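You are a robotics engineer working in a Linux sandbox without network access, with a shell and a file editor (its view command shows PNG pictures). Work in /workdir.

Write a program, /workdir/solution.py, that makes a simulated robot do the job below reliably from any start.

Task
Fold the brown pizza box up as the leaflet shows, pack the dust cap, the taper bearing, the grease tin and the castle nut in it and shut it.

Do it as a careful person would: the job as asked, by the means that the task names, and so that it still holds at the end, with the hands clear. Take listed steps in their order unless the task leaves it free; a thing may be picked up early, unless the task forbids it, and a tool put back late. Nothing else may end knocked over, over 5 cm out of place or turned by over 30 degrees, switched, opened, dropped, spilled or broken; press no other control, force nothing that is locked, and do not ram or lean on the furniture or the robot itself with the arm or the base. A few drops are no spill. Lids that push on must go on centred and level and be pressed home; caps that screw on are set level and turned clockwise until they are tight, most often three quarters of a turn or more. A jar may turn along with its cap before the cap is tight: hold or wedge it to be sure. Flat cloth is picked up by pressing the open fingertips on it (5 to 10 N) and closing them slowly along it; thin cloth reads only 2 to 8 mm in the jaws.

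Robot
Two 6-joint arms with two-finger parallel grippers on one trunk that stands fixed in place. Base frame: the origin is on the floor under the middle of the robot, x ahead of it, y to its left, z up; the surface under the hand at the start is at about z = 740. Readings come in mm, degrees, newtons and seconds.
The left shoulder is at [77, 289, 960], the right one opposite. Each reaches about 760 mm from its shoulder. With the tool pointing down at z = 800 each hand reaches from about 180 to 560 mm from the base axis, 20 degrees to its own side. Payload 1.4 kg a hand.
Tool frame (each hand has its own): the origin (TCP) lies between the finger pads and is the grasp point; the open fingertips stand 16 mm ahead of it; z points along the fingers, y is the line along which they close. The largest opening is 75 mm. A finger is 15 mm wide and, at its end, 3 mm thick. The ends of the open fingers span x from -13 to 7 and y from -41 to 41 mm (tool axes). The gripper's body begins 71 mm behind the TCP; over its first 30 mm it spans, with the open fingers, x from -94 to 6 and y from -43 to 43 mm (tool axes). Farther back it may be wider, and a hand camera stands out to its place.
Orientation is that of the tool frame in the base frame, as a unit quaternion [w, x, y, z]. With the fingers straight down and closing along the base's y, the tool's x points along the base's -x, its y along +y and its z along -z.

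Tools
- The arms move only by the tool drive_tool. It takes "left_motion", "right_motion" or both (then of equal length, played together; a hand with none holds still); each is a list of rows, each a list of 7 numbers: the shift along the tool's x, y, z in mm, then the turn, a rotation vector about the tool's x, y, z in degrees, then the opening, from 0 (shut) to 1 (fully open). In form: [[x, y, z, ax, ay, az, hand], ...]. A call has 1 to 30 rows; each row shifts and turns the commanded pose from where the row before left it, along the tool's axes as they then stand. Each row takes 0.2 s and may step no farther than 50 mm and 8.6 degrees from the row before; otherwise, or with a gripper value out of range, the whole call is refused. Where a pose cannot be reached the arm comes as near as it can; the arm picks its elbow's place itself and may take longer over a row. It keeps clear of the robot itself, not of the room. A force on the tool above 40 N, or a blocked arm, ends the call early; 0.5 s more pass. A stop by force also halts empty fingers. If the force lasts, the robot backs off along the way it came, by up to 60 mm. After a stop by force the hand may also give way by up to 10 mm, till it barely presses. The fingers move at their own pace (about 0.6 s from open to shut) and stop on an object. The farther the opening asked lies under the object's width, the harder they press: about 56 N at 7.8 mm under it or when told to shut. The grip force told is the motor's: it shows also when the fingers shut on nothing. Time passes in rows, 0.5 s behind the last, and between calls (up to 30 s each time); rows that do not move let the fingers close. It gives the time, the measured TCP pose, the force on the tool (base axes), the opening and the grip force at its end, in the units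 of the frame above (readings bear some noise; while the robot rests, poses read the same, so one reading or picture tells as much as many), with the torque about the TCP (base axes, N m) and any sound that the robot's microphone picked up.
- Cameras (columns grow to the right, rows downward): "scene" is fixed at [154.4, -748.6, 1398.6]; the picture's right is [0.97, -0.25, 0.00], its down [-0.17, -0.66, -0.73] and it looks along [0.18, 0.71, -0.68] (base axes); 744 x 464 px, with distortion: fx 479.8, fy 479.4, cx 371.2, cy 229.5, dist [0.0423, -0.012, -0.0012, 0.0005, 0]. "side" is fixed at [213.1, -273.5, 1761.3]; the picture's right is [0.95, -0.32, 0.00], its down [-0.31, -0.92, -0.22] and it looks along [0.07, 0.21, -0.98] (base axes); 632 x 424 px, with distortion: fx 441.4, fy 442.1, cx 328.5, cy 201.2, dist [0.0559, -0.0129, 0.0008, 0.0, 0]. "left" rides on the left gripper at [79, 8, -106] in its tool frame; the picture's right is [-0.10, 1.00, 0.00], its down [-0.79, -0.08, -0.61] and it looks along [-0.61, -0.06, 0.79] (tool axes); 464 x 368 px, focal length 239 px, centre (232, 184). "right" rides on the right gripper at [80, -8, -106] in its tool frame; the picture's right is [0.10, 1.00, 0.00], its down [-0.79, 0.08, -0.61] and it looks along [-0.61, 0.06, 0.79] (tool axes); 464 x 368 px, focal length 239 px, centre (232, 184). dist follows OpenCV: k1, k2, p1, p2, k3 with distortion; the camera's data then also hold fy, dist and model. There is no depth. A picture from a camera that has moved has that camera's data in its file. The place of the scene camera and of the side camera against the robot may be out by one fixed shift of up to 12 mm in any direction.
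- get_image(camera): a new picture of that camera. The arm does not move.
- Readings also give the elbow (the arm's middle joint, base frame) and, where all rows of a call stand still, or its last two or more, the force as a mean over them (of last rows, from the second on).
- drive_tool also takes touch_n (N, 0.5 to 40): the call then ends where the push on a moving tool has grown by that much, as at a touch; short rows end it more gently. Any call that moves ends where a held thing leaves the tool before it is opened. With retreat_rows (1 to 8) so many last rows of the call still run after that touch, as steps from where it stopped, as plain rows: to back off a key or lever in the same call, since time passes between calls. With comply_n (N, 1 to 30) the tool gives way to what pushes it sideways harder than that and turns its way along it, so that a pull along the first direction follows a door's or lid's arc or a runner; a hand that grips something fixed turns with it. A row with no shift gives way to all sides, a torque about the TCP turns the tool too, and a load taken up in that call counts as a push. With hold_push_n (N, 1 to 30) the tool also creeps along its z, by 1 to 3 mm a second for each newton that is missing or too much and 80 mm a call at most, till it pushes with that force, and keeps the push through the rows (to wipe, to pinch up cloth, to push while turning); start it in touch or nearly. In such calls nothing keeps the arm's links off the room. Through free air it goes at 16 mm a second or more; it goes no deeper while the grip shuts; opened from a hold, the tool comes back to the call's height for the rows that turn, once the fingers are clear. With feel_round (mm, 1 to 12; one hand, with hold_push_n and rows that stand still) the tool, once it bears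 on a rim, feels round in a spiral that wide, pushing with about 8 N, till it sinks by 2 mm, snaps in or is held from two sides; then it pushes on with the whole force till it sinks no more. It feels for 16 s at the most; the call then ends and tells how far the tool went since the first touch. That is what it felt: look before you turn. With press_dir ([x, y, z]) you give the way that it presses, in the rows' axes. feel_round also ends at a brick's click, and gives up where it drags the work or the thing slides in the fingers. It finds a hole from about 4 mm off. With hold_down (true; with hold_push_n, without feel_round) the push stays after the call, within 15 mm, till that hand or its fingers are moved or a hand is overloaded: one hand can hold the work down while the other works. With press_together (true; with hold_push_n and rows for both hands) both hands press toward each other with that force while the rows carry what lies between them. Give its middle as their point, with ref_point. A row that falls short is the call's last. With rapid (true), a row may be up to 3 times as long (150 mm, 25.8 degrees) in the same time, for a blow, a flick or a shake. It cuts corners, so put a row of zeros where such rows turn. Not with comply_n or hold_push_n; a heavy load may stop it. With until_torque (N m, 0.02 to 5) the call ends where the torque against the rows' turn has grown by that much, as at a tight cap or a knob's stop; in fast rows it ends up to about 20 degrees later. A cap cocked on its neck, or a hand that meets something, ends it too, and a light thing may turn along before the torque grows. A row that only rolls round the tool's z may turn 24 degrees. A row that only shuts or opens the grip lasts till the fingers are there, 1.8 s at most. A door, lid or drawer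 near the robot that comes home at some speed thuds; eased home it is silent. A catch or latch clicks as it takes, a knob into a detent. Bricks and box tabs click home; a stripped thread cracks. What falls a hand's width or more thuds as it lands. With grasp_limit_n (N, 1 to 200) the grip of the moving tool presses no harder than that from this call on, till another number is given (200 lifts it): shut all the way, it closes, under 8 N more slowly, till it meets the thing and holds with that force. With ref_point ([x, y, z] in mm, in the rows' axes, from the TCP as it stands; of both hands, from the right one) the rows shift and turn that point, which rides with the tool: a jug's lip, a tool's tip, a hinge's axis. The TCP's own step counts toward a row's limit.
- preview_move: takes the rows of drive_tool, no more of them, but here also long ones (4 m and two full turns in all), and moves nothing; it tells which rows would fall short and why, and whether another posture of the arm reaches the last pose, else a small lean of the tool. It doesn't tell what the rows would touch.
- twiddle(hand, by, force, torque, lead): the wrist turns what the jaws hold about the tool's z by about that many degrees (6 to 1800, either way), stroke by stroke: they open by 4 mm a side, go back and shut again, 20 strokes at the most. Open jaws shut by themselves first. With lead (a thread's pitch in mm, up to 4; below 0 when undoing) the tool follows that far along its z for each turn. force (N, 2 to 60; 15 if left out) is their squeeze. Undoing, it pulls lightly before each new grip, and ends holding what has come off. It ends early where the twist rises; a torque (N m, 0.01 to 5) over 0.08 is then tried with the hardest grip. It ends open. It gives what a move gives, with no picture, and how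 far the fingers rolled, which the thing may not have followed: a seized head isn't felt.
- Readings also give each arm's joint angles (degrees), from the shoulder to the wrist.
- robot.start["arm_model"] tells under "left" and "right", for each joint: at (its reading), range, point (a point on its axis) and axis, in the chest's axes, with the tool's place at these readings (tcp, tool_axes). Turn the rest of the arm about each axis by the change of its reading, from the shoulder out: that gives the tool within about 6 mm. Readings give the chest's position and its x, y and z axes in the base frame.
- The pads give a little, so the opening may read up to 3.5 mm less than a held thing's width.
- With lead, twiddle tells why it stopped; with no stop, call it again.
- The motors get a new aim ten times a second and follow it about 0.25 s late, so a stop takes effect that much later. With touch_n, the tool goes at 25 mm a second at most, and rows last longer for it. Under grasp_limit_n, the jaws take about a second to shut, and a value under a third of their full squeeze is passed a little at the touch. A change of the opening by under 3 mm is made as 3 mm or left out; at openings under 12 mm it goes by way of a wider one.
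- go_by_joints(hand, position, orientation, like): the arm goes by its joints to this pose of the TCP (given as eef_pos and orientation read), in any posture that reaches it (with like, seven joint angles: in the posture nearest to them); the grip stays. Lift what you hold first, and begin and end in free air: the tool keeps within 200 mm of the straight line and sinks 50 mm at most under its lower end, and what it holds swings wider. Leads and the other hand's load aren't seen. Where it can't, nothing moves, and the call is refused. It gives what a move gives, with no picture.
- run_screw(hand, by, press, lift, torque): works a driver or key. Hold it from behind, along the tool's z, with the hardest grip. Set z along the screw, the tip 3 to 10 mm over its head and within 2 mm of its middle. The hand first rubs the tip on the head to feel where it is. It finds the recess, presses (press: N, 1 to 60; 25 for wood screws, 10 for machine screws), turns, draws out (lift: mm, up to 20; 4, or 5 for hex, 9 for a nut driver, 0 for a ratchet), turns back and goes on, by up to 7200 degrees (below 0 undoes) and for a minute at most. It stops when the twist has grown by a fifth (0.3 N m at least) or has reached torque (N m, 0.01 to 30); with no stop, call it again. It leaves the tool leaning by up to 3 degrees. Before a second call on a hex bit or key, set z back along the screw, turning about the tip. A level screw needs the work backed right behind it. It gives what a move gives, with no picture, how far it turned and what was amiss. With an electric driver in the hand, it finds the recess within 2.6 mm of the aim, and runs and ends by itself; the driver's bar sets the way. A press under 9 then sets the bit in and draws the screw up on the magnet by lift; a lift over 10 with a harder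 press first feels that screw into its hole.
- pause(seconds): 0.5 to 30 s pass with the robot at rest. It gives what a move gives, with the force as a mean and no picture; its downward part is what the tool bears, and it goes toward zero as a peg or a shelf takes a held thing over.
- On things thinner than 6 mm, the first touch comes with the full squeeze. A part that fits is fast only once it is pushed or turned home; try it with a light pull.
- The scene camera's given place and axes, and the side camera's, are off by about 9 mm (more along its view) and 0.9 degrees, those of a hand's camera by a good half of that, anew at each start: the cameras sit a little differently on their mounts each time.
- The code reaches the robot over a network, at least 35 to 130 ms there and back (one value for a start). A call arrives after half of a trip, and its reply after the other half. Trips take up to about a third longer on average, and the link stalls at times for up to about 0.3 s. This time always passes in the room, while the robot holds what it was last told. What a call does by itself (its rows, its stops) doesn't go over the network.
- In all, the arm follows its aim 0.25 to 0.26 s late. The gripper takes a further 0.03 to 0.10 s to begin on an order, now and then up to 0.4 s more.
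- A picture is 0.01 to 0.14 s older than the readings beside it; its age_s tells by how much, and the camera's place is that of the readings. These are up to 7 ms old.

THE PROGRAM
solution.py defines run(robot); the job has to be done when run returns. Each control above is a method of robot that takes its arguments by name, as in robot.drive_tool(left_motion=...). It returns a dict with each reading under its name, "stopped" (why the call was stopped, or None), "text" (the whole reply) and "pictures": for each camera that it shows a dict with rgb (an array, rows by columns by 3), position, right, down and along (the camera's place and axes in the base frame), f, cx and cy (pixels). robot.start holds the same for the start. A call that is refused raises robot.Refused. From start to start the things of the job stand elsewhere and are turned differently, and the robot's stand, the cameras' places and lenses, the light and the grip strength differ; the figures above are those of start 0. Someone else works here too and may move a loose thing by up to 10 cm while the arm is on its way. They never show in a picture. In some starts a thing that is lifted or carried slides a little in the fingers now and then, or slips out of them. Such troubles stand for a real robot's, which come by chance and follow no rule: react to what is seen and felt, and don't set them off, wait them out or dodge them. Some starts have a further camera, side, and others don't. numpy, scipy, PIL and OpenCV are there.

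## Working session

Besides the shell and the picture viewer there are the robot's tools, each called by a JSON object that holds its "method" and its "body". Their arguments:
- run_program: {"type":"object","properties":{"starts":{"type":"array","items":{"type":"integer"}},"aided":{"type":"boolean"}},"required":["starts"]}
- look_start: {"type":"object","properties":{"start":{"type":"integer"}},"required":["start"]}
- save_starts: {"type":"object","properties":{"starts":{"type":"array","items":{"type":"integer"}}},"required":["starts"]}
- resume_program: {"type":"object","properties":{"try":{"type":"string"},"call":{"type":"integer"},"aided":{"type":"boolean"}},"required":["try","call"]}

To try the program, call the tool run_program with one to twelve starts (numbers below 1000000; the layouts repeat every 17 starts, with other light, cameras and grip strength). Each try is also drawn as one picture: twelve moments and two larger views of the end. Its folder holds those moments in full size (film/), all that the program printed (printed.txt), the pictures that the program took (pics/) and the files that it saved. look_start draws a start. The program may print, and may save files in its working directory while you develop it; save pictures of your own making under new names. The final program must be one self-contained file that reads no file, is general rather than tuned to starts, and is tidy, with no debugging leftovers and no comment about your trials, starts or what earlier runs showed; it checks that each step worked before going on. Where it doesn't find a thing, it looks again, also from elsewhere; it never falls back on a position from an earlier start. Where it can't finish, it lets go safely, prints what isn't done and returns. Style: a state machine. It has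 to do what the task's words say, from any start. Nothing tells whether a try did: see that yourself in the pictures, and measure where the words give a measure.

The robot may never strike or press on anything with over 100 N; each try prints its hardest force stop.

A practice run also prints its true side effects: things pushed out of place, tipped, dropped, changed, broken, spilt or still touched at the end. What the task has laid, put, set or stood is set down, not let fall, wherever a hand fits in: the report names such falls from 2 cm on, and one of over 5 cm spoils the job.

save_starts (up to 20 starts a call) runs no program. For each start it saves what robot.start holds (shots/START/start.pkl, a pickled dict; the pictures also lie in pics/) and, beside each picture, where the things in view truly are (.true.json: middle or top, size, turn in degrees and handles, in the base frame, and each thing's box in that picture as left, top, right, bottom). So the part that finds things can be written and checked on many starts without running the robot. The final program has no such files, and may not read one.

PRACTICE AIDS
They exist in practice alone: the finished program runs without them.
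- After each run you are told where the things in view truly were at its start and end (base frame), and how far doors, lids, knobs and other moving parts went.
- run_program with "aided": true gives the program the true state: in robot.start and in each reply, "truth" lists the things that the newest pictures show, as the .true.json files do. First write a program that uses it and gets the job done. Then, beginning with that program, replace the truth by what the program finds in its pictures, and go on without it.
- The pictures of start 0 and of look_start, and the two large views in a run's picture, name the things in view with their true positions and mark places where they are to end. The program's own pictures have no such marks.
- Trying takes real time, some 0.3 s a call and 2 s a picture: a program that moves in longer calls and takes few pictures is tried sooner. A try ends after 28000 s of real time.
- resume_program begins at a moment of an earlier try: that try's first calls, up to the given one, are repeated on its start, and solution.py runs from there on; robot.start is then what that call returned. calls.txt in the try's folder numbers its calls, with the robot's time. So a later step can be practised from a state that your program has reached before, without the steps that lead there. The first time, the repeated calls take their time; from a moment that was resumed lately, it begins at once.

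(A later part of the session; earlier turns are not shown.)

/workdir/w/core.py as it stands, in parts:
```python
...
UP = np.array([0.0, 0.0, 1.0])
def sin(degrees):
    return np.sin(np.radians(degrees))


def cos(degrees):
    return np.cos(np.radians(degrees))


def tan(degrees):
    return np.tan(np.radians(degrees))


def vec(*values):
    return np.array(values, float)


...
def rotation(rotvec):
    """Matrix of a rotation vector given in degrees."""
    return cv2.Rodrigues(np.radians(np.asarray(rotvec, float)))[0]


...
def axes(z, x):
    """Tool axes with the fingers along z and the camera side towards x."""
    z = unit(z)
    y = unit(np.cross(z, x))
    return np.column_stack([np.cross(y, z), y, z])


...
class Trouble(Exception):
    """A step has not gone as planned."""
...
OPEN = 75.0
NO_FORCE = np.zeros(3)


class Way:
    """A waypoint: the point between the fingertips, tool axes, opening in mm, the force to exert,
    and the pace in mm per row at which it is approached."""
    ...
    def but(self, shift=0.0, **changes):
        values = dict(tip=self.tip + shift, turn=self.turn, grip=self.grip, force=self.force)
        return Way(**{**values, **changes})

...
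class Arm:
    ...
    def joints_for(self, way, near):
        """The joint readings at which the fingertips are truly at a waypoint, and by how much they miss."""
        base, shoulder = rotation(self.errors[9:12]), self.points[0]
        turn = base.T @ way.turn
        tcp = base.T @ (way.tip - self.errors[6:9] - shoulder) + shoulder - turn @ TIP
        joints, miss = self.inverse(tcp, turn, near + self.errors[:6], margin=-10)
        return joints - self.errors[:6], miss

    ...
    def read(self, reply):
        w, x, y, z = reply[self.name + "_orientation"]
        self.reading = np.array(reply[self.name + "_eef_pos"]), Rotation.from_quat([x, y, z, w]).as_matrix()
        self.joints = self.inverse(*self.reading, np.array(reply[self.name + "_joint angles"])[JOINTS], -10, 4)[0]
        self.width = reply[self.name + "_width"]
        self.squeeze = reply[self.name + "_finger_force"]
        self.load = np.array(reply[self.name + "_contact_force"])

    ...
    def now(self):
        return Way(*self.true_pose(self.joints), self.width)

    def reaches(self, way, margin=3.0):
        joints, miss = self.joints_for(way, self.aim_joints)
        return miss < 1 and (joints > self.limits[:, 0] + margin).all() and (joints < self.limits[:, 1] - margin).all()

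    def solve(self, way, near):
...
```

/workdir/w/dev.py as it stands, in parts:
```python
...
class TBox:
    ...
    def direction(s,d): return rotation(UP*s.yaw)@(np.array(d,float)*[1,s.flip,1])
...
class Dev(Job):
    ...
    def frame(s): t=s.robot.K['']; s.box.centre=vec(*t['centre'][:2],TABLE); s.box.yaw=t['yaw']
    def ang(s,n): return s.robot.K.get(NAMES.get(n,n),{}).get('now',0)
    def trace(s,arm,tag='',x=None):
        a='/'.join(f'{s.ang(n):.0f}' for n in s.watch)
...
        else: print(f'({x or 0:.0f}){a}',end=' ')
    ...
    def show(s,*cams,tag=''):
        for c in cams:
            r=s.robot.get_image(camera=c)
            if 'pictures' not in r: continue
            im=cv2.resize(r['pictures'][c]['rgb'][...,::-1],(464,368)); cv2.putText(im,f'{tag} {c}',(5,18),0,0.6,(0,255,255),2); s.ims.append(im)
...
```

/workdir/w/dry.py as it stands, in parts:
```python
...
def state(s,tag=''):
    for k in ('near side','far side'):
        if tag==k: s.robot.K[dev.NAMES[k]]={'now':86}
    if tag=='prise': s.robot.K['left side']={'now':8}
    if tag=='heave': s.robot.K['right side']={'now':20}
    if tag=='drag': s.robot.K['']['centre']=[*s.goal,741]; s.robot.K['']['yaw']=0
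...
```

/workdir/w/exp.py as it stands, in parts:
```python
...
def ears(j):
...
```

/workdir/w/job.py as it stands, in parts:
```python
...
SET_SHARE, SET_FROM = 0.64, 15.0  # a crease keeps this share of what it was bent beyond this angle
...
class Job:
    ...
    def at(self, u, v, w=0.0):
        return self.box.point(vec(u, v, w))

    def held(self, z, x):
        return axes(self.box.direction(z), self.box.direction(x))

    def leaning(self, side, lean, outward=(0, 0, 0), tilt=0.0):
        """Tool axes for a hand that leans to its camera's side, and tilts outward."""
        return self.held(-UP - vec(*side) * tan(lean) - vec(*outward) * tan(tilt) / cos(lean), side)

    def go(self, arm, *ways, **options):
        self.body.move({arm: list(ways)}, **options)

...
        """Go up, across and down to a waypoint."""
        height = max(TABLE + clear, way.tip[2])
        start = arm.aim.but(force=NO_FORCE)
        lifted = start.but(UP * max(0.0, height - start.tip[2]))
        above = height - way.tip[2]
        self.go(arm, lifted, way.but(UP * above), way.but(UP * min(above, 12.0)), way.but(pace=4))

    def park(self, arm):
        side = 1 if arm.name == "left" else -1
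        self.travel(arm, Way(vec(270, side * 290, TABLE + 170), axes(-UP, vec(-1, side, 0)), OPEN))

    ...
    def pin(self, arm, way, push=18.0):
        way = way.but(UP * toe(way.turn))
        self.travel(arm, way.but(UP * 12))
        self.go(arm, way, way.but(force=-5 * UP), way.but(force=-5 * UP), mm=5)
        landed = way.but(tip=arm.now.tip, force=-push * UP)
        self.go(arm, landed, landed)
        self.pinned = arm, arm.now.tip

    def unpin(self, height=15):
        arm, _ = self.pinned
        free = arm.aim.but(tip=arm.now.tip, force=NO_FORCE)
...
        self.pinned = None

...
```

```bash
cd /workdir; cat w/job.py
```

```text
from core import *

# --------------------------------------------------------------------- job

TABLE = 740.0
CARD = 3.0
LEVEL = vec(1, 1, 0)
FINGER_SECTION = np.array([(x, y, 0.0) for x in (6, -17) for y in (-4.5, 4.5)])  # shut, some way above the tips
CREASE = 0.0355  # N mm per degree and mm of crease
SET_SHARE, SET_FROM = 0.64, 15.0  # a crease keeps this share of what it was bent beyond this angle


def toe(turn):
    """How far the lowest corner of a fingertip lies below its middle."""
    return 5.5 * abs(turn[2, 0])


def resistance(angle, rest, width):
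    """The moment, in N mm, that it takes to bend a crease from its rest to this angle."""
    return CREASE * width * (angle - max(rest, SET_SHARE * (angle - SET_FROM)))


class Flap:
    """A panel that lies flat at first: a point on its crease, the way it points, and its length."""

    def __init__(self, name, point, outward, length, width):
        self.name, self.point, self.outward = name, vec(*point, 0), vec(*outward, 0)
        self.length, self.width = length, width


class Job:
    # ---- frames
    def at(self, u, v, w=0.0):
        return self.box.point(vec(u, v, w))

    def held(self, z, x):
        return axes(self.box.direction(z), self.box.direction(x))

    def leaning(self, side, lean, outward=(0, 0, 0), tilt=0.0):
        """Tool axes for a hand that leans to its camera's side, and tilts outward."""
        return self.held(-UP - vec(*side) * tan(lean) - vec(*outward) * tan(tilt) / cos(lean), side)

    def go(self, arm, *ways, **options):
        self.body.move({arm: list(ways)}, **options)

    def travel(self, arm, way, clear=70.0):
        """Go up, across and down to a waypoint."""
        height = max(TABLE + clear, way.tip[2])
        start = arm.aim.but(force=NO_FORCE)
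        lifted = start.but(UP * max(0.0, height - start.tip[2]))
        above = height - way.tip[2]
        self.go(arm, lifted, way.but(UP * above), way.but(UP * min(above, 12.0)), way.but(pace=4))

    def park(self, arm):
        side = 1 if arm.name == "left" else -1
        self.travel(arm, Way(vec(270, side * 290, TABLE + 170), axes(-UP, vec(-1, side, 0)), OPEN))

    # ---- holding the blank down
    def pin(self, arm, way, push=18.0):
        way = way.but(UP * toe(way.turn))
        self.travel(arm, way.but(UP * 12))
        self.go(arm, way, way.but(force=-5 * UP), way.but(force=-5 * UP), mm=5)
        landed = way.but(tip=arm.now.tip, force=-push * UP)
        self.go(arm, landed, landed)
        self.pinned = arm, arm.now.tip

    def unpin(self, height=15):
        arm, _ = self.pinned
        free = arm.aim.but(tip=arm.now.tip, force=NO_FORCE)
        self.go(arm, free, free.but(UP * 15), free.but(UP * height, pace=30), mm=8)
        self.pinned = None

    def drift(self):
        arm, tip = self.pinned
        return (arm.now.tip - tip) * vec(1, 1, 0)

    def braced(self, arm, ways):
        """Follow waypoints relative to the pinned blank, with the holding hand taking up the push."""
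        holder, _ = self.pinned
        path = [way.but(self.drift(), pace=way.pace) for way in ways]
        brace = [holder.aim.but(force=holder.aim.force * UP - 0.6 * way.force * LEVEL) for way in ways]
        self.body.move({arm: path, holder: brace}, mm=10)

    def ease_back(self, arm, ways):
        """Go back along waypoints while the force dies away."""
        holder, force = self.pinned[0], arm.aim.force
        shares = np.linspace(1, 0, len(ways) + 1)[1:] ** 2
        self.body.move({arm: [way.but(self.drift(), force=force * share) for way, share in zip(ways, shares)],
                        holder: [holder.aim.but(force=holder.aim.force * vec(share, share, 1)) for share in shares]}, mm=12)

    def drag(self, arm, spot, side, goal, yaw):
        """Slide the blank under two fingertips until its base is at goal, turned by yaw."""
        way = Way(self.at(*spot, CARD), self.held(-UP, side), OPEN)
        self.pin(arm, way, push=10)
        turn = rotation(UP * wrap(yaw - self.box.yaw))
        tip = vec(*goal, TABLE) + turn @ (arm.now.tip - self.at(0, 0))
        end = Way(tip, turn @ way.turn, OPEN, arm.aim.force)
        self.go(arm, end, mm=12, degrees=3)
        for _ in range(6):
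            if norm((end.tip - arm.now.tip)[:2]) < 4:
                break
            self.go(arm, end.but(force=arm.aim.force + self.body.correction(arm, gain=0.9, level=True)))
        self.unpin()

    # ---- folding
    def prise(self, arm, flap, side, angle, roll, push=(20, 24), squeeze=15, lean=0):
        """Straddle the crease, pinch the flap's edge against the fingertip on the blank, and roll it up."""
        outward, crease = self.box.direction(flap.outward), self.box.point(flap.point)
        side = self.box.direction(side)

        def way(inset, height, tilt, span, push=0.0, grip=None):
            turn = axes((outward * sin(tilt) - UP * cos(tilt)) * cos(lean) - side * sin(lean), side)
            across = outward * cos(tilt) + UP * sin(tilt)
            tip = crease - inset * outward + (height + 5.5 * sin(lean)) * UP + across * span / 2
            return Way(tip, turn, span if grip is None else grip, -push * UP)

        def edge(angle, tilt, inset):
            """The flap's edge as seen from the inner fingertip: along the jaws, and up the fingers."""
            far = inset + flap.length * cos(angle) + CARD / 2 * sin(angle)
            high = flap.length * sin(angle) - CARD / 2 * (1 + cos(angle))
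            return far * cos(tilt) + high * sin(tilt), high * cos(tilt) - far * sin(tilt)

        def inset_now():
            now = arm.now
            across = now.turn[:, 1] * np.sign(now.turn[:, 1] @ outward)
            return (crease - now.tip + across * now.grip / 2) @ outward

        flat = angle < 4
        inset, tilt = (min(20.0, OPEN - 3 - flap.length), -2.5) if flat else (13.0, -1.0)
        span = edge(angle, tilt, inset)[0]
        wide = min(OPEN, span + (3 if flat else 8))
        self.travel(arm, way(inset, flap.length * sin(angle) + 14, tilt, wide))
        self.go(arm, way(inset, 8, tilt, wide), way(inset, CARD, tilt, wide), *[way(inset, CARD, tilt, wide, 6)] * 2,
                *[way(inset, CARD, tilt, wide, push[0])] * 2, mm=10)
        self.go(arm, *[way(inset, CARD, tilt, span, push[0], 0)] * 4, grasp_limit_n=squeeze)
        self.trace(arm, "closed", inset_now())
        inset = inset_now()
        depth, path = edge(angle, tilt, inset)[1], []
        for tilt in np.arange(tilt + 3, roll + 1, 3):
            while edge(angle, tilt, inset)[1] < depth:
                angle += 0.25
            path.append(way(inset, CARD, tilt, edge(angle, tilt, inset)[0], push[1], 0))
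        self.go(arm, *path)
        self.trace(arm, "r", inset_now())
        inset, wide = inset_now() + 2, min(OPEN, arm.width + 14)
        arm.aim = arm.aim.but(grip=wide)
        self.go(arm, *[way(inset, 4, tilt, wide)] * 3, way(inset, flap.length * sin(angle) + 20, tilt / 2, wide), mm=20)

    def bend(self, arm, flap, side, angle, peak, lean=39, tilt=7):
        """Push the pad of the outer finger against a flap's edge and carry the flap over until it is bent to peak."""
        outward, crease = self.box.direction(flap.outward), self.box.point(flap.point) + UP * CARD / 2
        turn = self.leaning(side, lean, flap.outward, tilt)
        across = turn[:, 1] * np.sign(turn[:, 1] @ outward)
        along = lambda a: outward * cos(a) + UP * sin(a)
        room = flap.length * sin(angle) + CARD / 2
        first_depth, preload = min(12.0, room), np.interp(angle, (10, 25, 55), (10, 7, 0))

        def corner(a, back=0.0):
            """The lowest corner of the outer fingertip, from the crease."""
            face, depth = max(a, 90 - tilt), np.interp(a, (60, 95), (first_depth, 11))
            return flap.length * along(a) - depth * along(face) + (CARD / 2 * sin(a) + back) * along(face - 90)

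        def way(a, back=0.0):
            grip = np.interp(a, (60, 110), (OPEN, 36))
            lift = 1.2 * resistance(a, angle, flap.width) / norm(corner(a))
            force = lift * along(a + 90) - np.interp(a, (50, 80), (preload, 0)) * along(a)
            return Way(crease + corner(a, back) + UP * toe(turn) - across * grip / 2, turn, grip,
                       NO_FORCE if back else force, 2.5 if a < 45 else 7)

        self.travel(arm, way(angle, 6).but(UP * 5))
        self.go(arm, way(angle, 6).but(pace=2))
        self.braced(arm, [way(angle).but(force=way(angle).force * share - 3 * UP * (room < 10)) for share in (0.3, 0.6, 1, 1)])
        self.trace(arm)
        offset = (arm.now.tip - self.drift() - way(angle).tip) * (preload > 3)
        reached = angle if offset @ outward < -22 else self.follow(arm, way, angle, peak, offset)
        rest = max(SET_SHARE * (reached - SET_FROM), angle)
        if reached < 60:
            self.ease_back(arm, [way(reached, 10).but(UP * 10)] * 2)
        else:
            self.ease_back(arm, [way(a) for a in np.linspace(reached, rest - 10, 6)[1:]] + [way(rest - 10, 6).but(UP * 3)])
        return reached > peak - 6

    def follow(self, arm, way, start, peak, offset=NO_FORCE, grips_until=60, pace=1.0):
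        """Drive the fingertips along way(angle) until they are measured at peak; gives the angle reached."""
        angles = np.arange(start - 10, peak + 20, 1.0)
        track = np.array([way(a).tip for a in angles])
        arm.aim, reached = arm.aim.but(offset * LEVEL), start
        for _ in range(22):
            at = arm.now.tip - self.drift() - offset * np.interp(reached, (60, 130), (1, 0.3))
            nearest = np.linalg.norm(track - at, axis=1).argmin()
            stray = at - track[nearest]
            if norm(stray) > 16:
                break
            reached = angles[nearest]
            if reached > peak - 2.5:
                break
            step = min(peak - reached, pace * np.interp(reached, (10, 60), (7, 15)))
            shift = arm.aim.tip - self.drift() - track[nearest] - limited(0.5 * stray, 3) * (reached > grips_until)
            self.braced(arm, [way(a).but(limited(shift, 25), pace=way(a).pace) for a in (reached + step / 2, reached + step)])
            self.trace(arm, x=reached)
        return reached

    def turn_ear(self, arm, s, end, wall, angle, peak, lean=33):
        """Swing the ear at one end of a standing side inward with the shut fingertips."""
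        turn = self.leaning((0, end, 0), lean)
        height, reach = 40.0, 36.0

        def way(a, back=0.0):
            push = resistance(a, angle, 46) / reach
            upright = wall + push * cos(a) * height / (CREASE * 172)
            up, inward = vec(s * cos(upright), 0, sin(upright)), vec(-s * sin(upright), 0, cos(upright))
            along, ahead = vec(0, end, 0) * cos(a) + inward * sin(a), inward * cos(a) - vec(0, end, 0) * sin(a)
            top = self.box.point(vec(85.5 * s, 86 * end, 1.5) + 47.5 * up + reach * along)
            ahead = self.box.direction(ahead)
            section = FINGER_SECTION @ turn.T
            section += np.outer((14 - section[:, 2]) / turn[2, 2], turn[:, 2])
            tip = top - 14 * UP - unit(ahead * LEVEL) * ((section @ unit(ahead * LEVEL)).max() + CARD / 2 + back)
            return Way(tip, turn, 0, NO_FORCE if back else 1.2 * push * ahead * LEVEL, 8)

        self.travel(arm, way(angle, 9))
        self.braced(arm, [way(angle)])
        reached = self.follow(arm, way, angle, peak, grips_until=-90, pace=2)
        rest = max(SET_SHARE * (reached - SET_FROM), angle)
        self.ease_back(arm, [way(a) for a in np.linspace(reached, rest - 5, 5)[1:]] + [way(rest - 5, 5), way(rest - 5, 5).but(UP * 30)])

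    def heave(self, arm, hold, pivot, axis, peak):
        """Take a standing wall by its faces and tip the blank up about the crease of the pinned flap."""
        self.travel(arm, hold, clear=80)
        self.go(arm, *[hold.but(grip=0)] * 3, grasp_limit_n=25)
        hold = arm.now.but(grip=0)

        def way(a):
            tip = pivot + rotation(axis * a) @ (hold.tip - pivot)
            return Way(tip, rotation(axis * a * 0.75) @ hold.turn, 0, 2 * sin(2 * a) * UP)

        while not arm.reaches(way(peak)):
            peak -= 2
        self.go(arm, *[way(a) for a in np.linspace(0, peak, 13)[1:]])
        self.trace(arm)
        rest = SET_SHARE * (peak - SET_FROM)
        self.go(arm, *[way(a) for a in np.linspace(peak, rest + 3, 7)[1:]])
        self.unpin(45)
        self.go(arm, *[way(a) for a in np.linspace(rest + 3, 0, 7)[1:]])
        free = way(0).but(grip=30)
        self.go(arm, free, free, free.but(UP * 45))
```

```bash
cd /workdir; cat w/dev.py w/exp.py w/dry.py solution.py
```

```text
import pickle, os, traceback
from job import *
np.set_printoptions(precision=1,suppress=True,linewidth=200)
NAMES={'near side':'left side','far side':'right side','near wing':'left lid wing','far wing':'right lid wing','flap':'lid flap','near front ear':'left front ear','far front ear':'right front ear','near back ear':'left back ear','far back ear':'right back ear'}
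class TBox:
    flip=1
    def direction(s,d): return rotation(UP*s.yaw)@(np.array(d,float)*[1,s.flip,1])
    def point(s,p): return s.centre+s.direction(p)
class Spy:
    def __init__(s,r): s.r=r; s.start=r.start; s.K={}; s.n=0; s.upd(r.start); s.Refused=r.Refused; s.log={}
    def upd(s,r): s.K.update({t['name'].replace('brown pizza box','').strip():t for t in r.get('truth',[])})
    def __getattr__(s,k):
        def f(**kw):
            r=getattr(s.r,k)(**kw); s.n+=1; s.upd(r)
            for l in r['text'].split('\n'):
                if any(w in l for w in('sound','click','heard','leant','thud')): print('  >',l[:150])
            return r
        return f
class Dev(Job):
    watch=()
    def __init__(s,robot,resume=None):
        s.robot=Spy(robot); s.body=Body(s.robot); s.L,s.R=s.body.arms; s.ims=[]; s.pinned=None
        st,cal=pickle.load(open('/workdir/w/cal7.pkl','rb'))
        for a in s.body.arms:
            b=Arm(st,a.name); a.__dict__.update({k:getattr(b,k) for k in('zero','points','hinges','tcp','tool')}); a.errors=np.array(cal[a.name][:12]); a.read(robot.start); a.settle(min(a.width,75))
        s.box=TBox(); s.frame(); s.rows=[]; om=s.body.move
        def move(paths,**k):
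            om(paths,**k); r=s.body.reply
            for a in paths: s.rows.append(dict(arm=a.name,cmd=a.inverse(*a.command,a.aim_joints,-10)[0],q=a.joints,F=a.load,M=np.array(r.get(a.name+'_moment',[0,0,0])),ff=a.aim.force,aim=a.aim_joints))
        s.body.move=move
    def frame(s): t=s.robot.K['']; s.box.centre=vec(*t['centre'][:2],TABLE); s.box.yaw=t['yaw']
    def ang(s,n): return s.robot.K.get(NAMES.get(n,n),{}).get('now',0)
    def trace(s,arm,tag='',x=None):
        a='/'.join(f'{s.ang(n):.0f}' for n in s.watch)
        if tag: print(f'{tag}({a} a{x:.0f} w{arm.width:.0f} f{arm.squeeze:.0f} F{arm.load[2]:.0f})',end=' ')
        else: print(f'({x or 0:.0f}){a}',end=' ')
    def note(s,arm,crease,outward,flap,reached=0,extra=0):
        n=arm.now; f=n.tip+n.turn[:,1]*np.sign(n.turn[:,1]@outward)*n.grip/2-crease-s.drift()-UP*toe(n.turn); a=s.ang(flap.name); L=flap.length
        print(f'({reached:.0f}) {a:.0f}:'+(f'd{L*sin(a)-f[2]-1.5:.0f}' if a<70 else f'r{norm([f@outward,f[2]]):.0f}')+f'x{extra:.0f}',end=' ')
    def note2(s,arm,crease,outward,flap,reached=0,extra=0):
        c=arm.inverse(*arm.command,arm.aim_joints,-10)[0]
        print(f'{s.ang(flap.name):.0f} tip',(arm.now.tip-crease).round(),'miss',(arm.aim.tip-arm.now.tip).round(),'FF',arm.aim.force.round(),'F',arm.load.round(),'dq',c-arm.joints)
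    def show(s,*cams,tag=''):
        for c in cams:
            r=s.robot.get_image(camera=c)
            if 'pictures' not in r: continue
            im=cv2.resize(r['pictures'][c]['rgb'][...,::-1],(464,368)); cv2.putText(im,f'{tag} {c}',(5,18),0,0.6,(0,255,255),2); s.ims.append(im)
    def state(s,tag=''):
        s.robot.get_image(camera='scene'); s.frame(); b=s.robot.K['']; print('\n#',s.robot.n,tag,b['centre'],b['yaw'],b['tilt'],{''.join(w[0] for w in k.split())+k[-1]:round(t['now']) for k,t in s.robot.K.items() if abs(t.get('now',0))>1.5})
    def sheet(s,cols=4):
        if not s.ims: return
        ims=s.ims[-12:]; ims+=[ims[0]*0]*(-len(ims)%cols)
        cv2.imwrite('/workdir/w/o.png',np.vstack([np.hstack(ims[i:i+cols]) for i in range(0,len(ims),cols)]))
def wrap_run(fn):
    def run(robot):
        j=Dev(robot)
        try: fn(j)
        except Exception as e: print('\nERR',repr(e)[:300],[(f.name,f.lineno) for f in traceback.extract_tb(e.__traceback__)][1:])
        pickle.dump(j.rows,open('rows.pkl','wb')); j.show('left','right','side','scene',tag='end'); j.state('end'); j.sheet()
        pickle.dump({k:v for k,v in j.body.reply.items() if k!='pictures'}|{'truth':list(j.robot.K.values())},open('last.pkl','wb'))
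    return run
from dev import *
F=(0,-1,0); B=(0,1,0)
def stand(j,name,s):
    L,R=j.L,j.R; f=Flap(name,(84*s,-20),(s,0),51,172); j.watch=[name]
    j.travel(R,Way(j.at(100*s,-40,85),j.leaning(F,39),75))
    j.pin(L,Way(j.at(-10*s,45,3),j.leaning(B,39),70),24)
    for k in range(3):
        j.frame(); j.pinned=(L,L.now.tip); a=j.ang(name)
        ok=j.bend(R,f,F,a,142); j.go(R,R.aim.but(UP*50+vec(0,-50,0))); j.show('right','side',tag=name); j.state(name)
        if j.ang(name)>75: break
    j.unpin(70)
def sides(j):
    L,R=j.L,j.R; j.park(L); j.goal=(372,-60)
    j.drag(R,(0,-10),F,j.goal,0); j.state('drag'); name='near side'; j.watch=[name]
    for k in range(3):
        if j.ang(name)>4: break
        j.prise(R,Flap(name,(-84,-55),(-1,0),51,172),F,j.ang(name),21); j.state('prise')
    stand(j,'near side',-1); j.watch=['near side','far side']
    j.pin(L,Way(j.at(104,30,3),j.leaning(B,39),0),22)
    a=j.ang('near side')
    j.heave(R,Way(j.at(-85.5-24*cos(a),-50,26),j.leaning(F,43,(-1,0,0),90-a),30),j.at(85.5,0,1.5),j.box.direction((0,1,0)),46); j.show('right'); j.state('heave')
    stand(j,'far side',1)
def ears(j):
    for end,arm,other in ((-1,j.R,j.L),(1,j.L,j.R)):
        j.travel(arm,Way(j.at(-60,110*end,85),j.leaning((0,end,0),33),0))
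        j.pin(other,Way(j.at(0,-45*end,3),j.leaning((0,-end,0),39),70),18)
        for s,n in ((-1,'near'),(1,'far')):
            name=f"{n} {'front' if end<0 else 'back'} ear"; j.watch=[name,n+' side']; j.frame(); j.pinned=(other,other.now.tip)
            j.turn_ear(arm,s,end,j.ang(n+' side'),j.ang(name),140); j.show(arm.name,tag=name); j.state(name)
        j.unpin(70)
"""dry run of solution.py: python3 w/dry.py [runs/NNN/last.pkl]"""
import sys,pickle,runpy,os; sys.path.insert(0,'/workdir/w')
from core import *
class Fake:
    Refused=RuntimeError
    def __init__(s):
        st,_=pickle.load(open('/workdir/w/cal7.pkl','rb')); s.start=dict(st); s.start['truth']=[dict(name='brown pizza box',centre=[433,-53,741],yaw=0,tilt=0)]
        if len(sys.argv)>1 and sys.argv[1].endswith('pkl'): s.start.update(pickle.load(open('/workdir/'+sys.argv[1],'rb')))
        s.t=s.start['truth']; s.worst=[9e9,None]
    def reply(s):
        s.t=[]
        r=dict(s.start); r.update(text='',stopped=None,truth=s.t); r.pop('pictures',None); return r
    def drive_tool(s,**k): return s.reply()
    def get_image(s,**k): return s.reply()
    pause=get_image
import core,dev
om=Body.move; osolve=Arm.solve; stats={}
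def move(s,paths,*a,**k):
    rows,state=s.plan(paths,*( a or (k.get('mm',30),k.get('degrees',7))))
    for arm in paths: arm.aim,arm.aim_joints,arm.command=state[arm]; arm.joints=arm.aim_joints; arm.width=max(0,min(75,arm.aim.grip)) if arm.aim.grip>0 or 'grasp_limit_n' not in k else arm.width
    s.robot.n+=1
ARMS=[]
def cloud(s,j):
    tcp,R,P,A=s.forward(j+s.errors[:6]); tip,T=s.true_pose(j); P=(P-tcp)@R@T.T+tip-T@TIP; o=tip-T@TIP
    pts=[(x,y,z,r) for y in(-38,38) for x,z,r in((0,10,6),(-12,-12,10),(-45,-36,12),(-5,-36,12))]
    pts+=[(x,y,z,12) for x in(-82,-44,-6) for y in(-40,0,40) for z in(-65,-92)]+[(85,0,-115,24),(40,0,-120,12),(-44,0,-130,34),(-44,0,-165,38)]
    C=[np.r_[o+T@np.array(p[:3]),p[3]] for p in pts]+[np.r_[P[3]+(P[2]-P[3])*t,38] for t in np.linspace(0,1,6)]+[np.r_[P[4],32]]
    return np.array(C)
def solve(s,way,near):
    j,l=osolve(s,way,near); m=np.minimum(l-s.limits[:,0],s.limits[:,1]-l); i=m.argmin(); d=stats.setdefault(s.name,{})
    if m[i]<d.get('margin',[99])[0]: d['margin']=[round(m[i]),i+1,way.tip.round().tolist()]
    if j[2]<d.get('elbow',999): d['elbow']=round(j[2])
    C=cloud(s,j); s.C=C
    def rec(k,c):
        if c<d.get(k,[999])[0]: d[k]=[round(c),way.tip.round().tolist()]
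    rec('plat',(np.linalg.norm(np.c_[np.maximum(0,C[:,0]-170),np.maximum(0,np.abs(C[:,2]-830)-30)],axis=1)-C[:,3]).min())
    rec('table',(C[8:,2]-C[8:,3]).min()-740)
    for o in ARMS:
        if o is not s and hasattr(o,'C'): rec('hands',(np.linalg.norm(C[:,None,:3]-o.C[None,:,:3],axis=2)-C[:,None,3]-o.C[None,:,3]).min())
    if s not in ARMS: ARMS.append(s)
    return j,l
Body.move=move; Arm.solve=solve
ost=dev.Dev.state
def state(s,tag=''):
    for k in ('near side','far side'):
        if tag==k: s.robot.K[dev.NAMES[k]]={'now':86}
    if tag=='prise': s.robot.K['left side']={'now':8}
    if tag=='heave': s.robot.K['right side']={'now':20}
    if tag=='drag': s.robot.K['']['centre']=[*s.goal,741]; s.robot.K['']['yaw']=0
    s.frame(); print(tag,*[f'\n   {k} {v}'.replace('.0','').replace('np.int64','') for k,v in stats.items()]); stats.clear()
dev.Dev.state=state; dev.Dev.note=dev.Dev.trace=lambda *a,**k:None
os.chdir('/tmp'); runpy.run_path('/workdir/solution.py')['run'](Fake())
import sys; sys.path.insert(0,'/workdir/w')
from exp import *
@wrap_run
def run(j):
    sides(j); ears(j); j.park(j.L); j.park(j.R)
```

```bash
cd /workdir; ls runs | tail -3; cat runs/042*/printed.txt | cut -c1-400; grep -n "" runs/042*/calls.txt | sed -n '108,135p' | cut -c1-140
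```

```text
040_start7
041_start7
042_start7

# 12 drag [377.0, -59.0, 742.0] -4.0 0 {}
closed(0 a14 w68 f12 F18) r(9 a13 w51 f0 F17) 
# 18 prise [376.0, -59.0, 742.0] -4.0 0 {'lse': 9}
(0)9 (9)14 (15)22 (23)29 (31)40 (43)50 (53)68 (73)92 (102)119 (126)135 
# 39 near side [382.0, -61.0, 741.0] -2.0 0 {'lse': 70}
(0)70 (68)88 (100)120 (125)136 
# 50 near side [382.0, -62.0, 741.0] -2.0 0 {'lse': 73}
(0)73 (72)90 (98)120 (124)136 
# 61 near side [382.0, -62.0, 741.0] -2.0 0 {'lse': 75}
(0)61/44 
# 74 heave [383.0, -62.0, 742.0] -2.0 0 {'lse': 70, 'rse': 19}
(0)18 (19)26 (26)38 (39)47 (48)61 (63)82 (91)109 (115)135 (137)136 
# 94 far side [383.0, -62.0, 741.0] -2.0 0 {'lse': 70, 'rse': 72}
(0)72 (71)90 (103)123 (131)135 
# 105 far side [383.0, -62.0, 741.0] -2.0 0 {'lse': 70, 'rse': 74}
(0)75 (74)93 (103)126 (131)136 
# 116 far side [383.0, -62.0, 741.0] -2.0 0 {'lse': 70, 'rse': 76}
(-1)6/73 (14)8/81 (30)14/88 (46)18/96 (67)18/98 (104)4/98 (135)4/98 
# 133 near front ear [384.0, -63.0, 741.0] -2.0 0 {'lfer': 5, 'lse': 75, 'rse': 76}
(-1)7/80 (15)11/87 (30)28/89 (53)54/88 (80)96/74 (114)136/62 
# 144 far front ear [384.0, -63.0, 741.0] -2.0 0 {'lfer': 5, 'lse': 75, 'rfer': 68, 'rse': 62}
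(-0)6/77 (12)10/85 (29)17/89 (43)42/90 (67)89/76 (103)131/63 (137)134/62 
# 161 near back ear [384.0, -63.0, 741.0] -2.0 0 {'lfer': 5, 'lse': 63, 'lber': 70, 'rfer': 68, 'rse': 62}
(-1)2/69 (15)6/75 (28)10/85 (50)9/92 (83)2/91 (117)1/83 
# 172 far back ear [383.0, -62.0, 741.0] -1.0 0 {'lfer': 5, 'lse': 63, 'lber': 70, 'rfer': 68, 'rse': 76}

# 180 end [383.0, -62.0, 742.0] -1.0 0 {'lfer': 5, 'lse': 63, 'lber': 70, 'rfer': 68, 'rse': 76}
108:108 151.9 s drive_tool
109:109 153.0 s drive_tool
110:110 154.0 s drive_tool
111:111 155.0 s drive_tool
112:112 156.8 s drive_tool
113:113 158.1 s drive_tool
114:114 158.2 s get_image
115:115 158.3 s get_image
116:116 158.4 s get_image
117:117 160.8 s drive_tool
118:118 163.2 s drive_tool
119:119 165.3 s drive_tool
120:120 166.9 s drive_tool
121:121 168.3 s drive_tool
122:122 170.5 s drive_tool
123:123 171.6 s drive_tool
124:124 172.6 s drive_tool
125:125 173.6 s drive_tool
126:126 174.6 s drive_tool
127:127 175.7 s drive_tool
128:128 177.2 s drive_tool
129:129 178.6 s drive_tool
130:130 179.6 s drive_tool
131:131 181.9 s drive_tool
132:132 182.0 s get_image
133:133 182.1 s get_image
134:134 185.1 s drive_tool
135:135 186.2 s drive_tool
```

View /workdir/w/o.png

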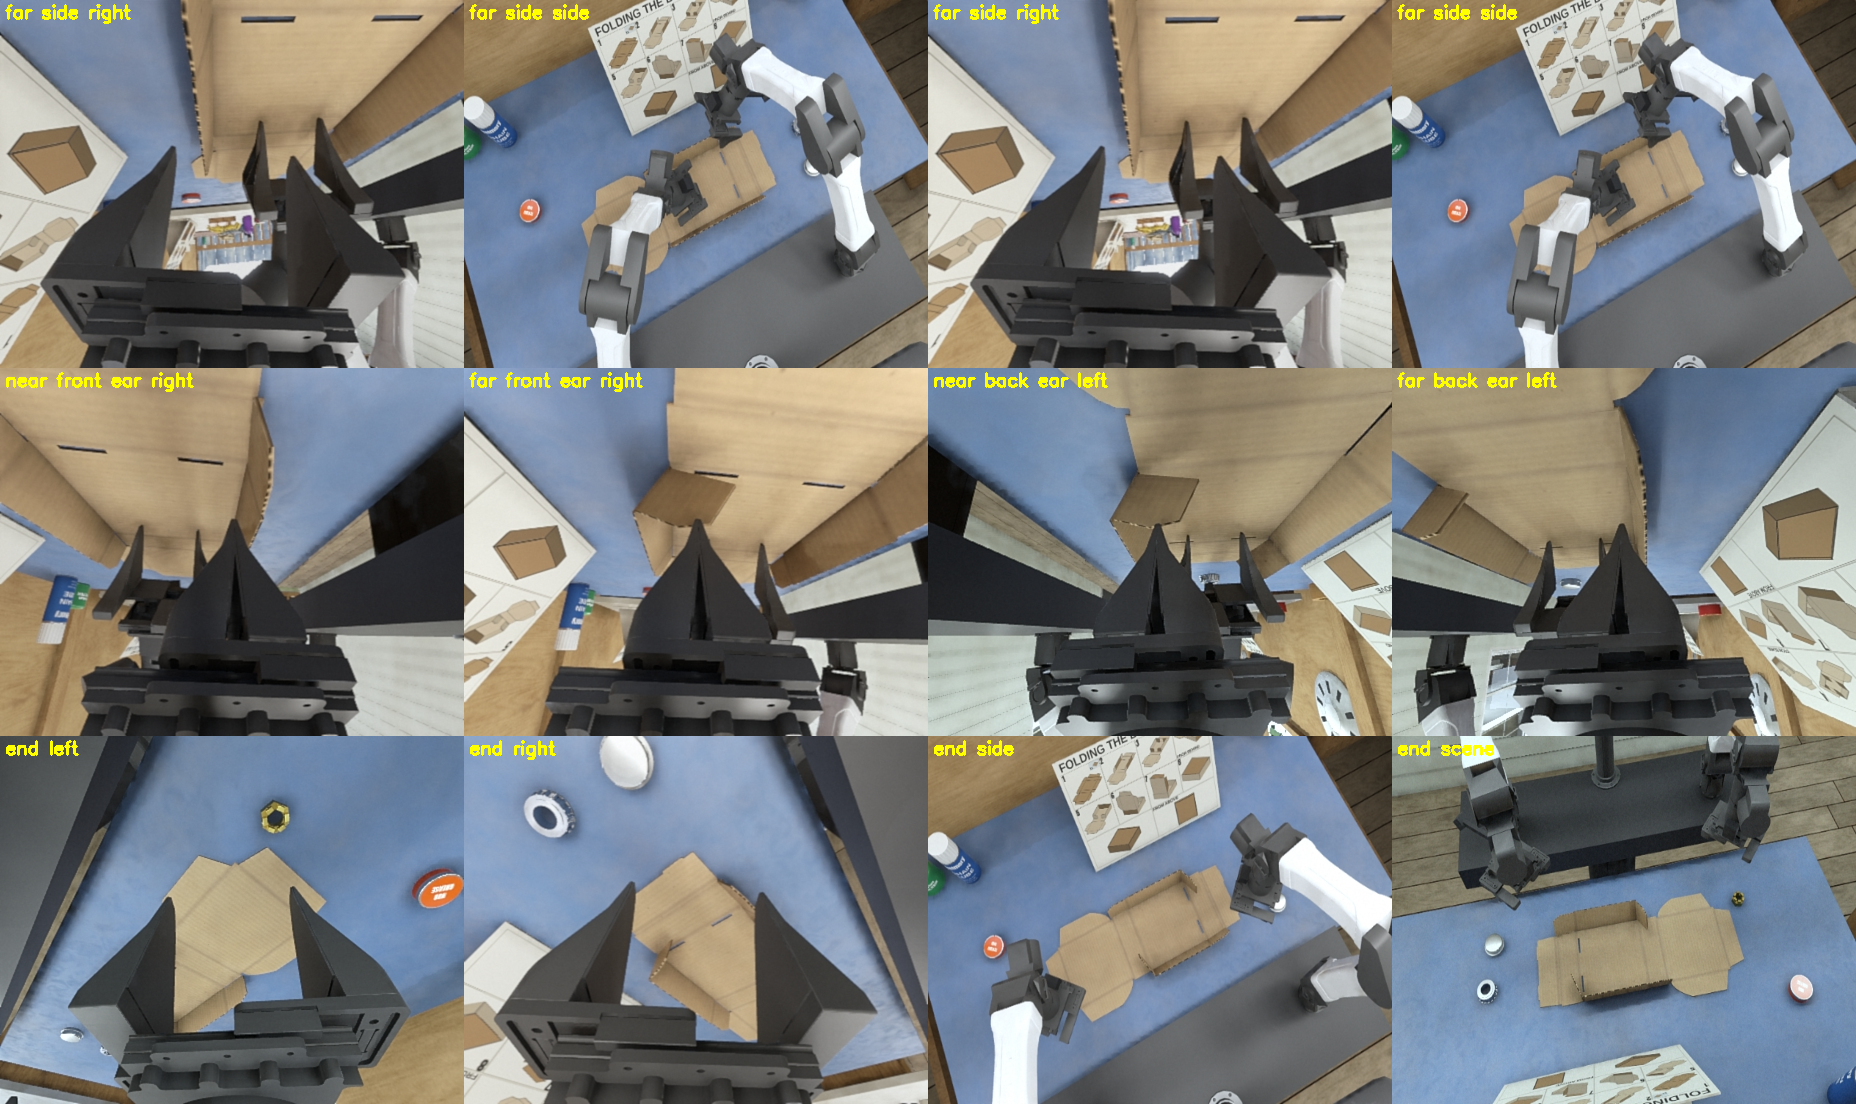

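View /workdir/w/leaf.png

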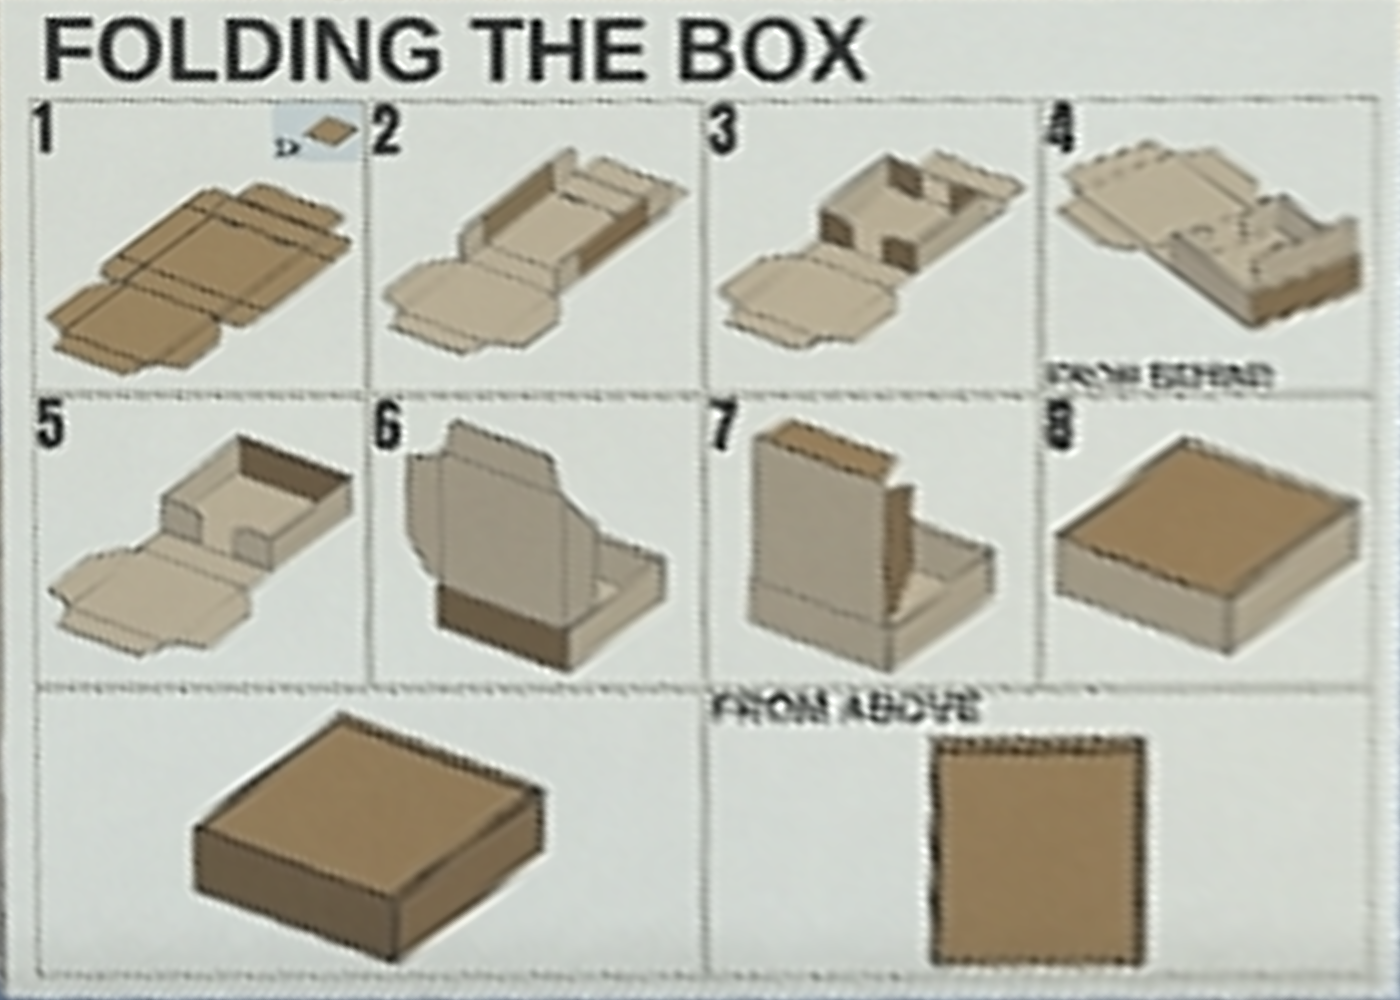

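```bash
cd /workdir; python3 - <<'E'
import re
s=open('w/job.py').read()
a=s.index('    def turn_ear'); b=s.index('    def heave')
new='''    def twist(self, arm, hinge, panel, spin, start, peak, rest, depth=18.0, shown=None, squeeze=30, facing=None):
        """Take a flap by its faces, with the fingers along its crease, and turn it from start to peak and back to rest.

        hinge is the upper end of the crease and its direction; panel the way that the flap points at 0 degrees."""
        top, up = hinge

        def way(a, facing, grip=0.0):
            along = rotation(up * spin * a) @ panel
            return Way(top - depth * up + (40 if facing > 0 else 30) * along, axes(-up, facing * along), grip)

        def margin(facing, lead):
            joints, worst = arm.aim_joints * vec(1, 1, 1, 1, 1, 0), 99.0
            for a in np.linspace(peak, start + lead, 5):
                joints, miss = arm.joints_for(way(a, facing), joints)
                worst = min(worst, *(joints - arm.limits[:, 0]), *(arm.limits[:, 1] - joints), 99 - 50 * miss)
            return worst

        choices = [(f, lead) for lead in (0, 10, 20, 30) for f in ([facing] if facing else (-1, 1))]
        facing, lead = next((c for c in choices if margin(*c) > 5), (None, None))
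        if facing is None:
            raise Trouble(f"the {arm.name} hand cannot turn that flap")
        first = way(start + lead, facing, 44).but(tip=way(start, facing).tip + (0 if shown is None else shown - top))
        self.travel(arm, first.but(up * (depth + 12)))
        self.go(arm, first, mm=12)
        self.go(arm, first.but(grip=12), *[way(start + lead, facing)] * 4, grasp_limit_n=squeeze)
        self.trace(arm, "grip", lead)
        self.go(arm, *[way(a, facing) for a in np.linspace(start + lead, peak, 19)[1:]], way(peak, facing))
        self.trace(arm, "peak", facing)
        free = way(rest, facing, 20)
        self.go(arm, *[way(a, facing) for a in np.linspace(peak, rest, 9)[1:]], free, free, free.but(up * (depth + 20)))

    def turn_ear(self, arm, s, end, wall, angle, peak):
        def hinge(wall):
            up = self.box.direction((s * cos(wall), 0, sin(wall)))
            return self.at(85.5 * s, 86 * end, 1.5) + 47.5 * up, up

        spin = s * end * self.box.flip
        self.twist(arm, hinge(min(wall + 8, 84)), self.box.direction((0, end, 0)), spin, angle, peak, SET_SHARE * (peak - SET_FROM),
                   shown=hinge(wall)[0])

'''
s=s[:a]+new+s[b:]
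open('w/job.py','w').write(s)
s=open('w/exp.py').read()
a=s.index('def ears')
s=s[:a]+'''def ears(j):
    for end,arm,other in ((-1,j.R,j.L),(1,j.L,j.R)):
        j.travel(arm,Way(j.at(0,150*end,110),j.held(-UP,(-1,end,0)),44))
        j.pin(other,Way(j.at(0,-125*end,3),j.leaning((0,-end,0),30),70),18)
        for s,n in ((1,'far'),(-1,'near')):
            name=f"{n} {'front' if end<0 else 'back'} ear"; j.watch=[name,n+' side']; j.frame(); j.pinned=(other,other.now.tip)
            j.turn_ear(arm,s,end,j.ang(n+' side'),j.ang(name),142); j.show(arm.name,tag=name); j.state(name)
        j.unpin(70)
'''
open('w/exp.py','w').write(s)
open('solution.py','w').write('''import sys; sys.path.insert(0,'/workdir/w')
from exp import *
@wrap_run
def run(j):
    j.state('go'); ears(j); j.park(j.L); j.park(j.R)
''')
E
python3 w/dry.py runs/042_start7/last.pkl 2>&1 | cut -c1-200
```

```text
go
far front ear 
   right {'margin': [7, (4), [442, -164, 810]], 'elbow': 51, 'plat': [87, [272, -287, 909]], 'table': [93, [439, -164, 774]], 'hands': [62, [446, -118, 773]]} 
   left {'margin': [23, (4), [271, 288, 909]], 'elbow': 105, 'plat': [86, [271, 288, 909]], 'table': [53, [385, 63, 746]], 'hands': [135, [385, 63, 810]]}
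near front ear 
   right {'margin': [8, (6), [272, -176, 796]], 'elbow': 54, 'plat': [2, [314, -149, 779]], 'table': [79, [282, -176, 768]], 'hands': [57, [307, -126, 776]]}

ERR Trouble('the left hand cannot turn that flap') [('run', 5), ('ears', 29), ('turn_ear', 240), ('twist', 223)]
end 
   left {'margin': [21, (4), [386, 88, 850]], 'elbow': 75, 'plat': [163, [385, 63, 753]], 'table': [53, [385, 63, 746]], 'hands': [110, [385, 79, 850]]} 
   right {'margin': [42, (6), [381, -187, 746]], 'elbow': 112, 'plat': [26, [312, -156, 814]], 'table': [53, [381, -187, 746]], 'hands': [107, [323, -161, 814]]}
```

```bash
cd /workdir; python3 - <<'E'
s=open('w/core.py').read()
s=s.replace('''NO_FORCE = np.zeros(3)
''','''NO_FORCE = np.zeros(3)
HAND_BALLS = np.array([(x, y, z, 12) for x in (-82, -6) for y in (-40, 40) for z in (-81, -108)]
                      + [(85, 0, -131, 22), (-44, 0, -146, 34), (-44, 0, -181, 38)], float)  # from the fingertips
PLATFORM_FRONT, PLATFORM_LOW, PLATFORM_TOP = 170.0, 800.0, 860.0
''')
s=s.replace('''    def reaches(self, way, margin=3.0):
        joints, miss = self.joints_for(way, self.aim_joints)
        return miss < 1 and (joints > self.limits[:, 0] + margin).all() and (joints < self.limits[:, 1] - margin).all()
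''','''    def leeway(self, ways):
        """The least margin along waypoints: to the joints' limits in degrees, and to the robot's platform."""
        joints, least = self.aim_joints * vec(1, 1, 1, 1, 1, 0), 99.0
        for way in ways:
            joints, miss = self.joints_for(way, joints)
            x, _, z = (way.tip + HAND_BALLS[:, :3] @ way.turn.T).T
            gaps = np.hypot(np.maximum(0, x - PLATFORM_FRONT), z - np.clip(z, PLATFORM_LOW, PLATFORM_TOP))
            least = min(least, *(joints - self.limits[:, 0]), *(self.limits[:, 1] - joints), 99 - 50 * miss,
                        *(gaps - HAND_BALLS[:, 3]) / 3)
        return least

    def reaches(self, way):
        return self.leeway([way]) > 3
''')
open('w/core.py','w').write(s)
s=open('w/job.py').read()
a=s.index('    def twist'); b=s.index('    def turn_ear')
new='''    def twist(self, arm, hinge, panel, spin, start, peak, rest, depth=18.0, shown=None, squeeze=30, facings=(-1, 1)):
        """Take a flap by its faces, with the fingers along its crease, and turn it from start to peak and back to rest.

        hinge is the upper end of the crease and its direction; panel the way that the flap points at 0 degrees."""
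        top, up = hinge

        def way(a, facing, lean, grip=0.0):
            along = rotation(up * spin * a) @ panel
            return Way(top - depth * up + (38 if facing > 0 else 30) * along,
                       axes(-up - facing * along * tan(lean), facing * along), grip)

        def merit(choice):
            facing, lean, lead = choice
            ways = [way(a, facing, lean) for a in np.linspace(peak, start + lead, 6)]
            return min(arm.leeway([w.but(30 * up) for w in ways[-1:]] + ways[::-1]), 12) - abs(lean) / 8 - lead / 10

        facing, lean, lead = choice = max(((f, l, a) for f in facings for l in (0, 12, -12, 24) for a in (0, 12, 24)), key=merit)
        if merit(choice) < -1:
            raise Trouble(f"the {arm.name} hand cannot turn that flap")
        at = lambda a, grip=0.0: way(a, facing, lean, grip)
        first = at(start + lead, 44).but(tip=at(start).tip + (0 if shown is None else shown - top))
        self.travel(arm, first.but(up * (depth + 12)))
        self.go(arm, first, mm=12)
        self.go(arm, first.but(grip=12), *[at(start + lead)] * 4, grasp_limit_n=squeeze)
        self.trace(arm, f"grip{choice}", merit(choice))
        self.go(arm, *[at(a) for a in np.linspace(start + lead, peak, 19)[1:]], at(peak))
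        self.trace(arm, "peak", 0)
        free = at(rest, 20)
        self.go(arm, *[at(a) for a in np.linspace(peak, rest, 9)[1:]], free, free, free.but(up * (depth + 14)))

'''
s=s[:a]+new+s[b:]
s=s.replace('min(wall + 8, 84)','min(wall + 13, 87)')
open('w/job.py','w').write(s)
s=open('w/dry.py').read()
s=s.replace("dev.Dev.note=dev.Dev.trace=lambda *a,**k:None","dev.Dev.note=lambda *a,**k:None; dev.Dev.trace=lambda s,a,tag='',x=0:print(tag,round(x),end=' ') if tag else None")
open('w/dry.py','w').write(s)
E
python3 w/dry.py runs/042_start7/last.pkl 2>&1 | cut -c1-200
```

```text
go
grip(1, 0, 0) 12 peak 0 far front ear 
   right {'margin': [13, (4), [443, -163, 810]], 'elbow': 57, 'plat': [87, [272, -287, 909]], 'table': [96, [442, -163, 772]], 'hands': [63, [446, -119, 772]]} 
   left {'margin': [23, (4), [271, 288, 909]], 'elbow': 105, 'plat': [86, [271, 288, 909]], 'table': [53, [385, 63, 746]], 'hands': [135, [385, 63, 810]]}
grip(-1, -12, 0) 10 peak 0 near front ear 
   right {'margin': [15, (4), [433, -155, 810]], 'elbow': 62, 'plat': [35, [278, -176, 777]], 'table': [67, [281, -176, 767]], 'hands': [35, [307, -123, 775]]}
grip(1, 12, 0) 10 peak 0 far back ear 
   left {'margin': [14, (4), [448, -7, 772]], 'elbow': 43, 'plat': [138, [434, 24, 773]], 'table': [53, [385, 63, 746]], 'hands': [34, [448, -7, 772]]} 
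   right {'margin': [41, (4), [309, -151, 810]], 'elbow': 112, 'plat': [65, [324, -158, 810]], 'table': [53, [381, -187, 746]], 'hands': [96, [333, -163, 810]]}
grip(-1, -12, 0) 10 peak 0 near back ear 
   left {'margin': [29, (4), [436, 29, 810]], 'elbow': 64, 'plat': [43, [309, 36, 773]], 'table': [90, [309, 2, 775]], 'hands': [35, [309, 2, 775]]}
end 
   right {'margin': [19, (4), [270, -290, 910]], 'elbow': 99, 'plat': [86, [270, -290, 910]], 'table': [53, [381, -187, 746]], 'hands': [127, [381, -187, 788]]} 
   left {'margin': [18, (4), [313, 30, 910]], 'elbow': 83, 'plat': [86, [270, 290, 910]], 'table': [161, [313, 30, 834]], 'hands': [127, [313, 30, 834]]}
```

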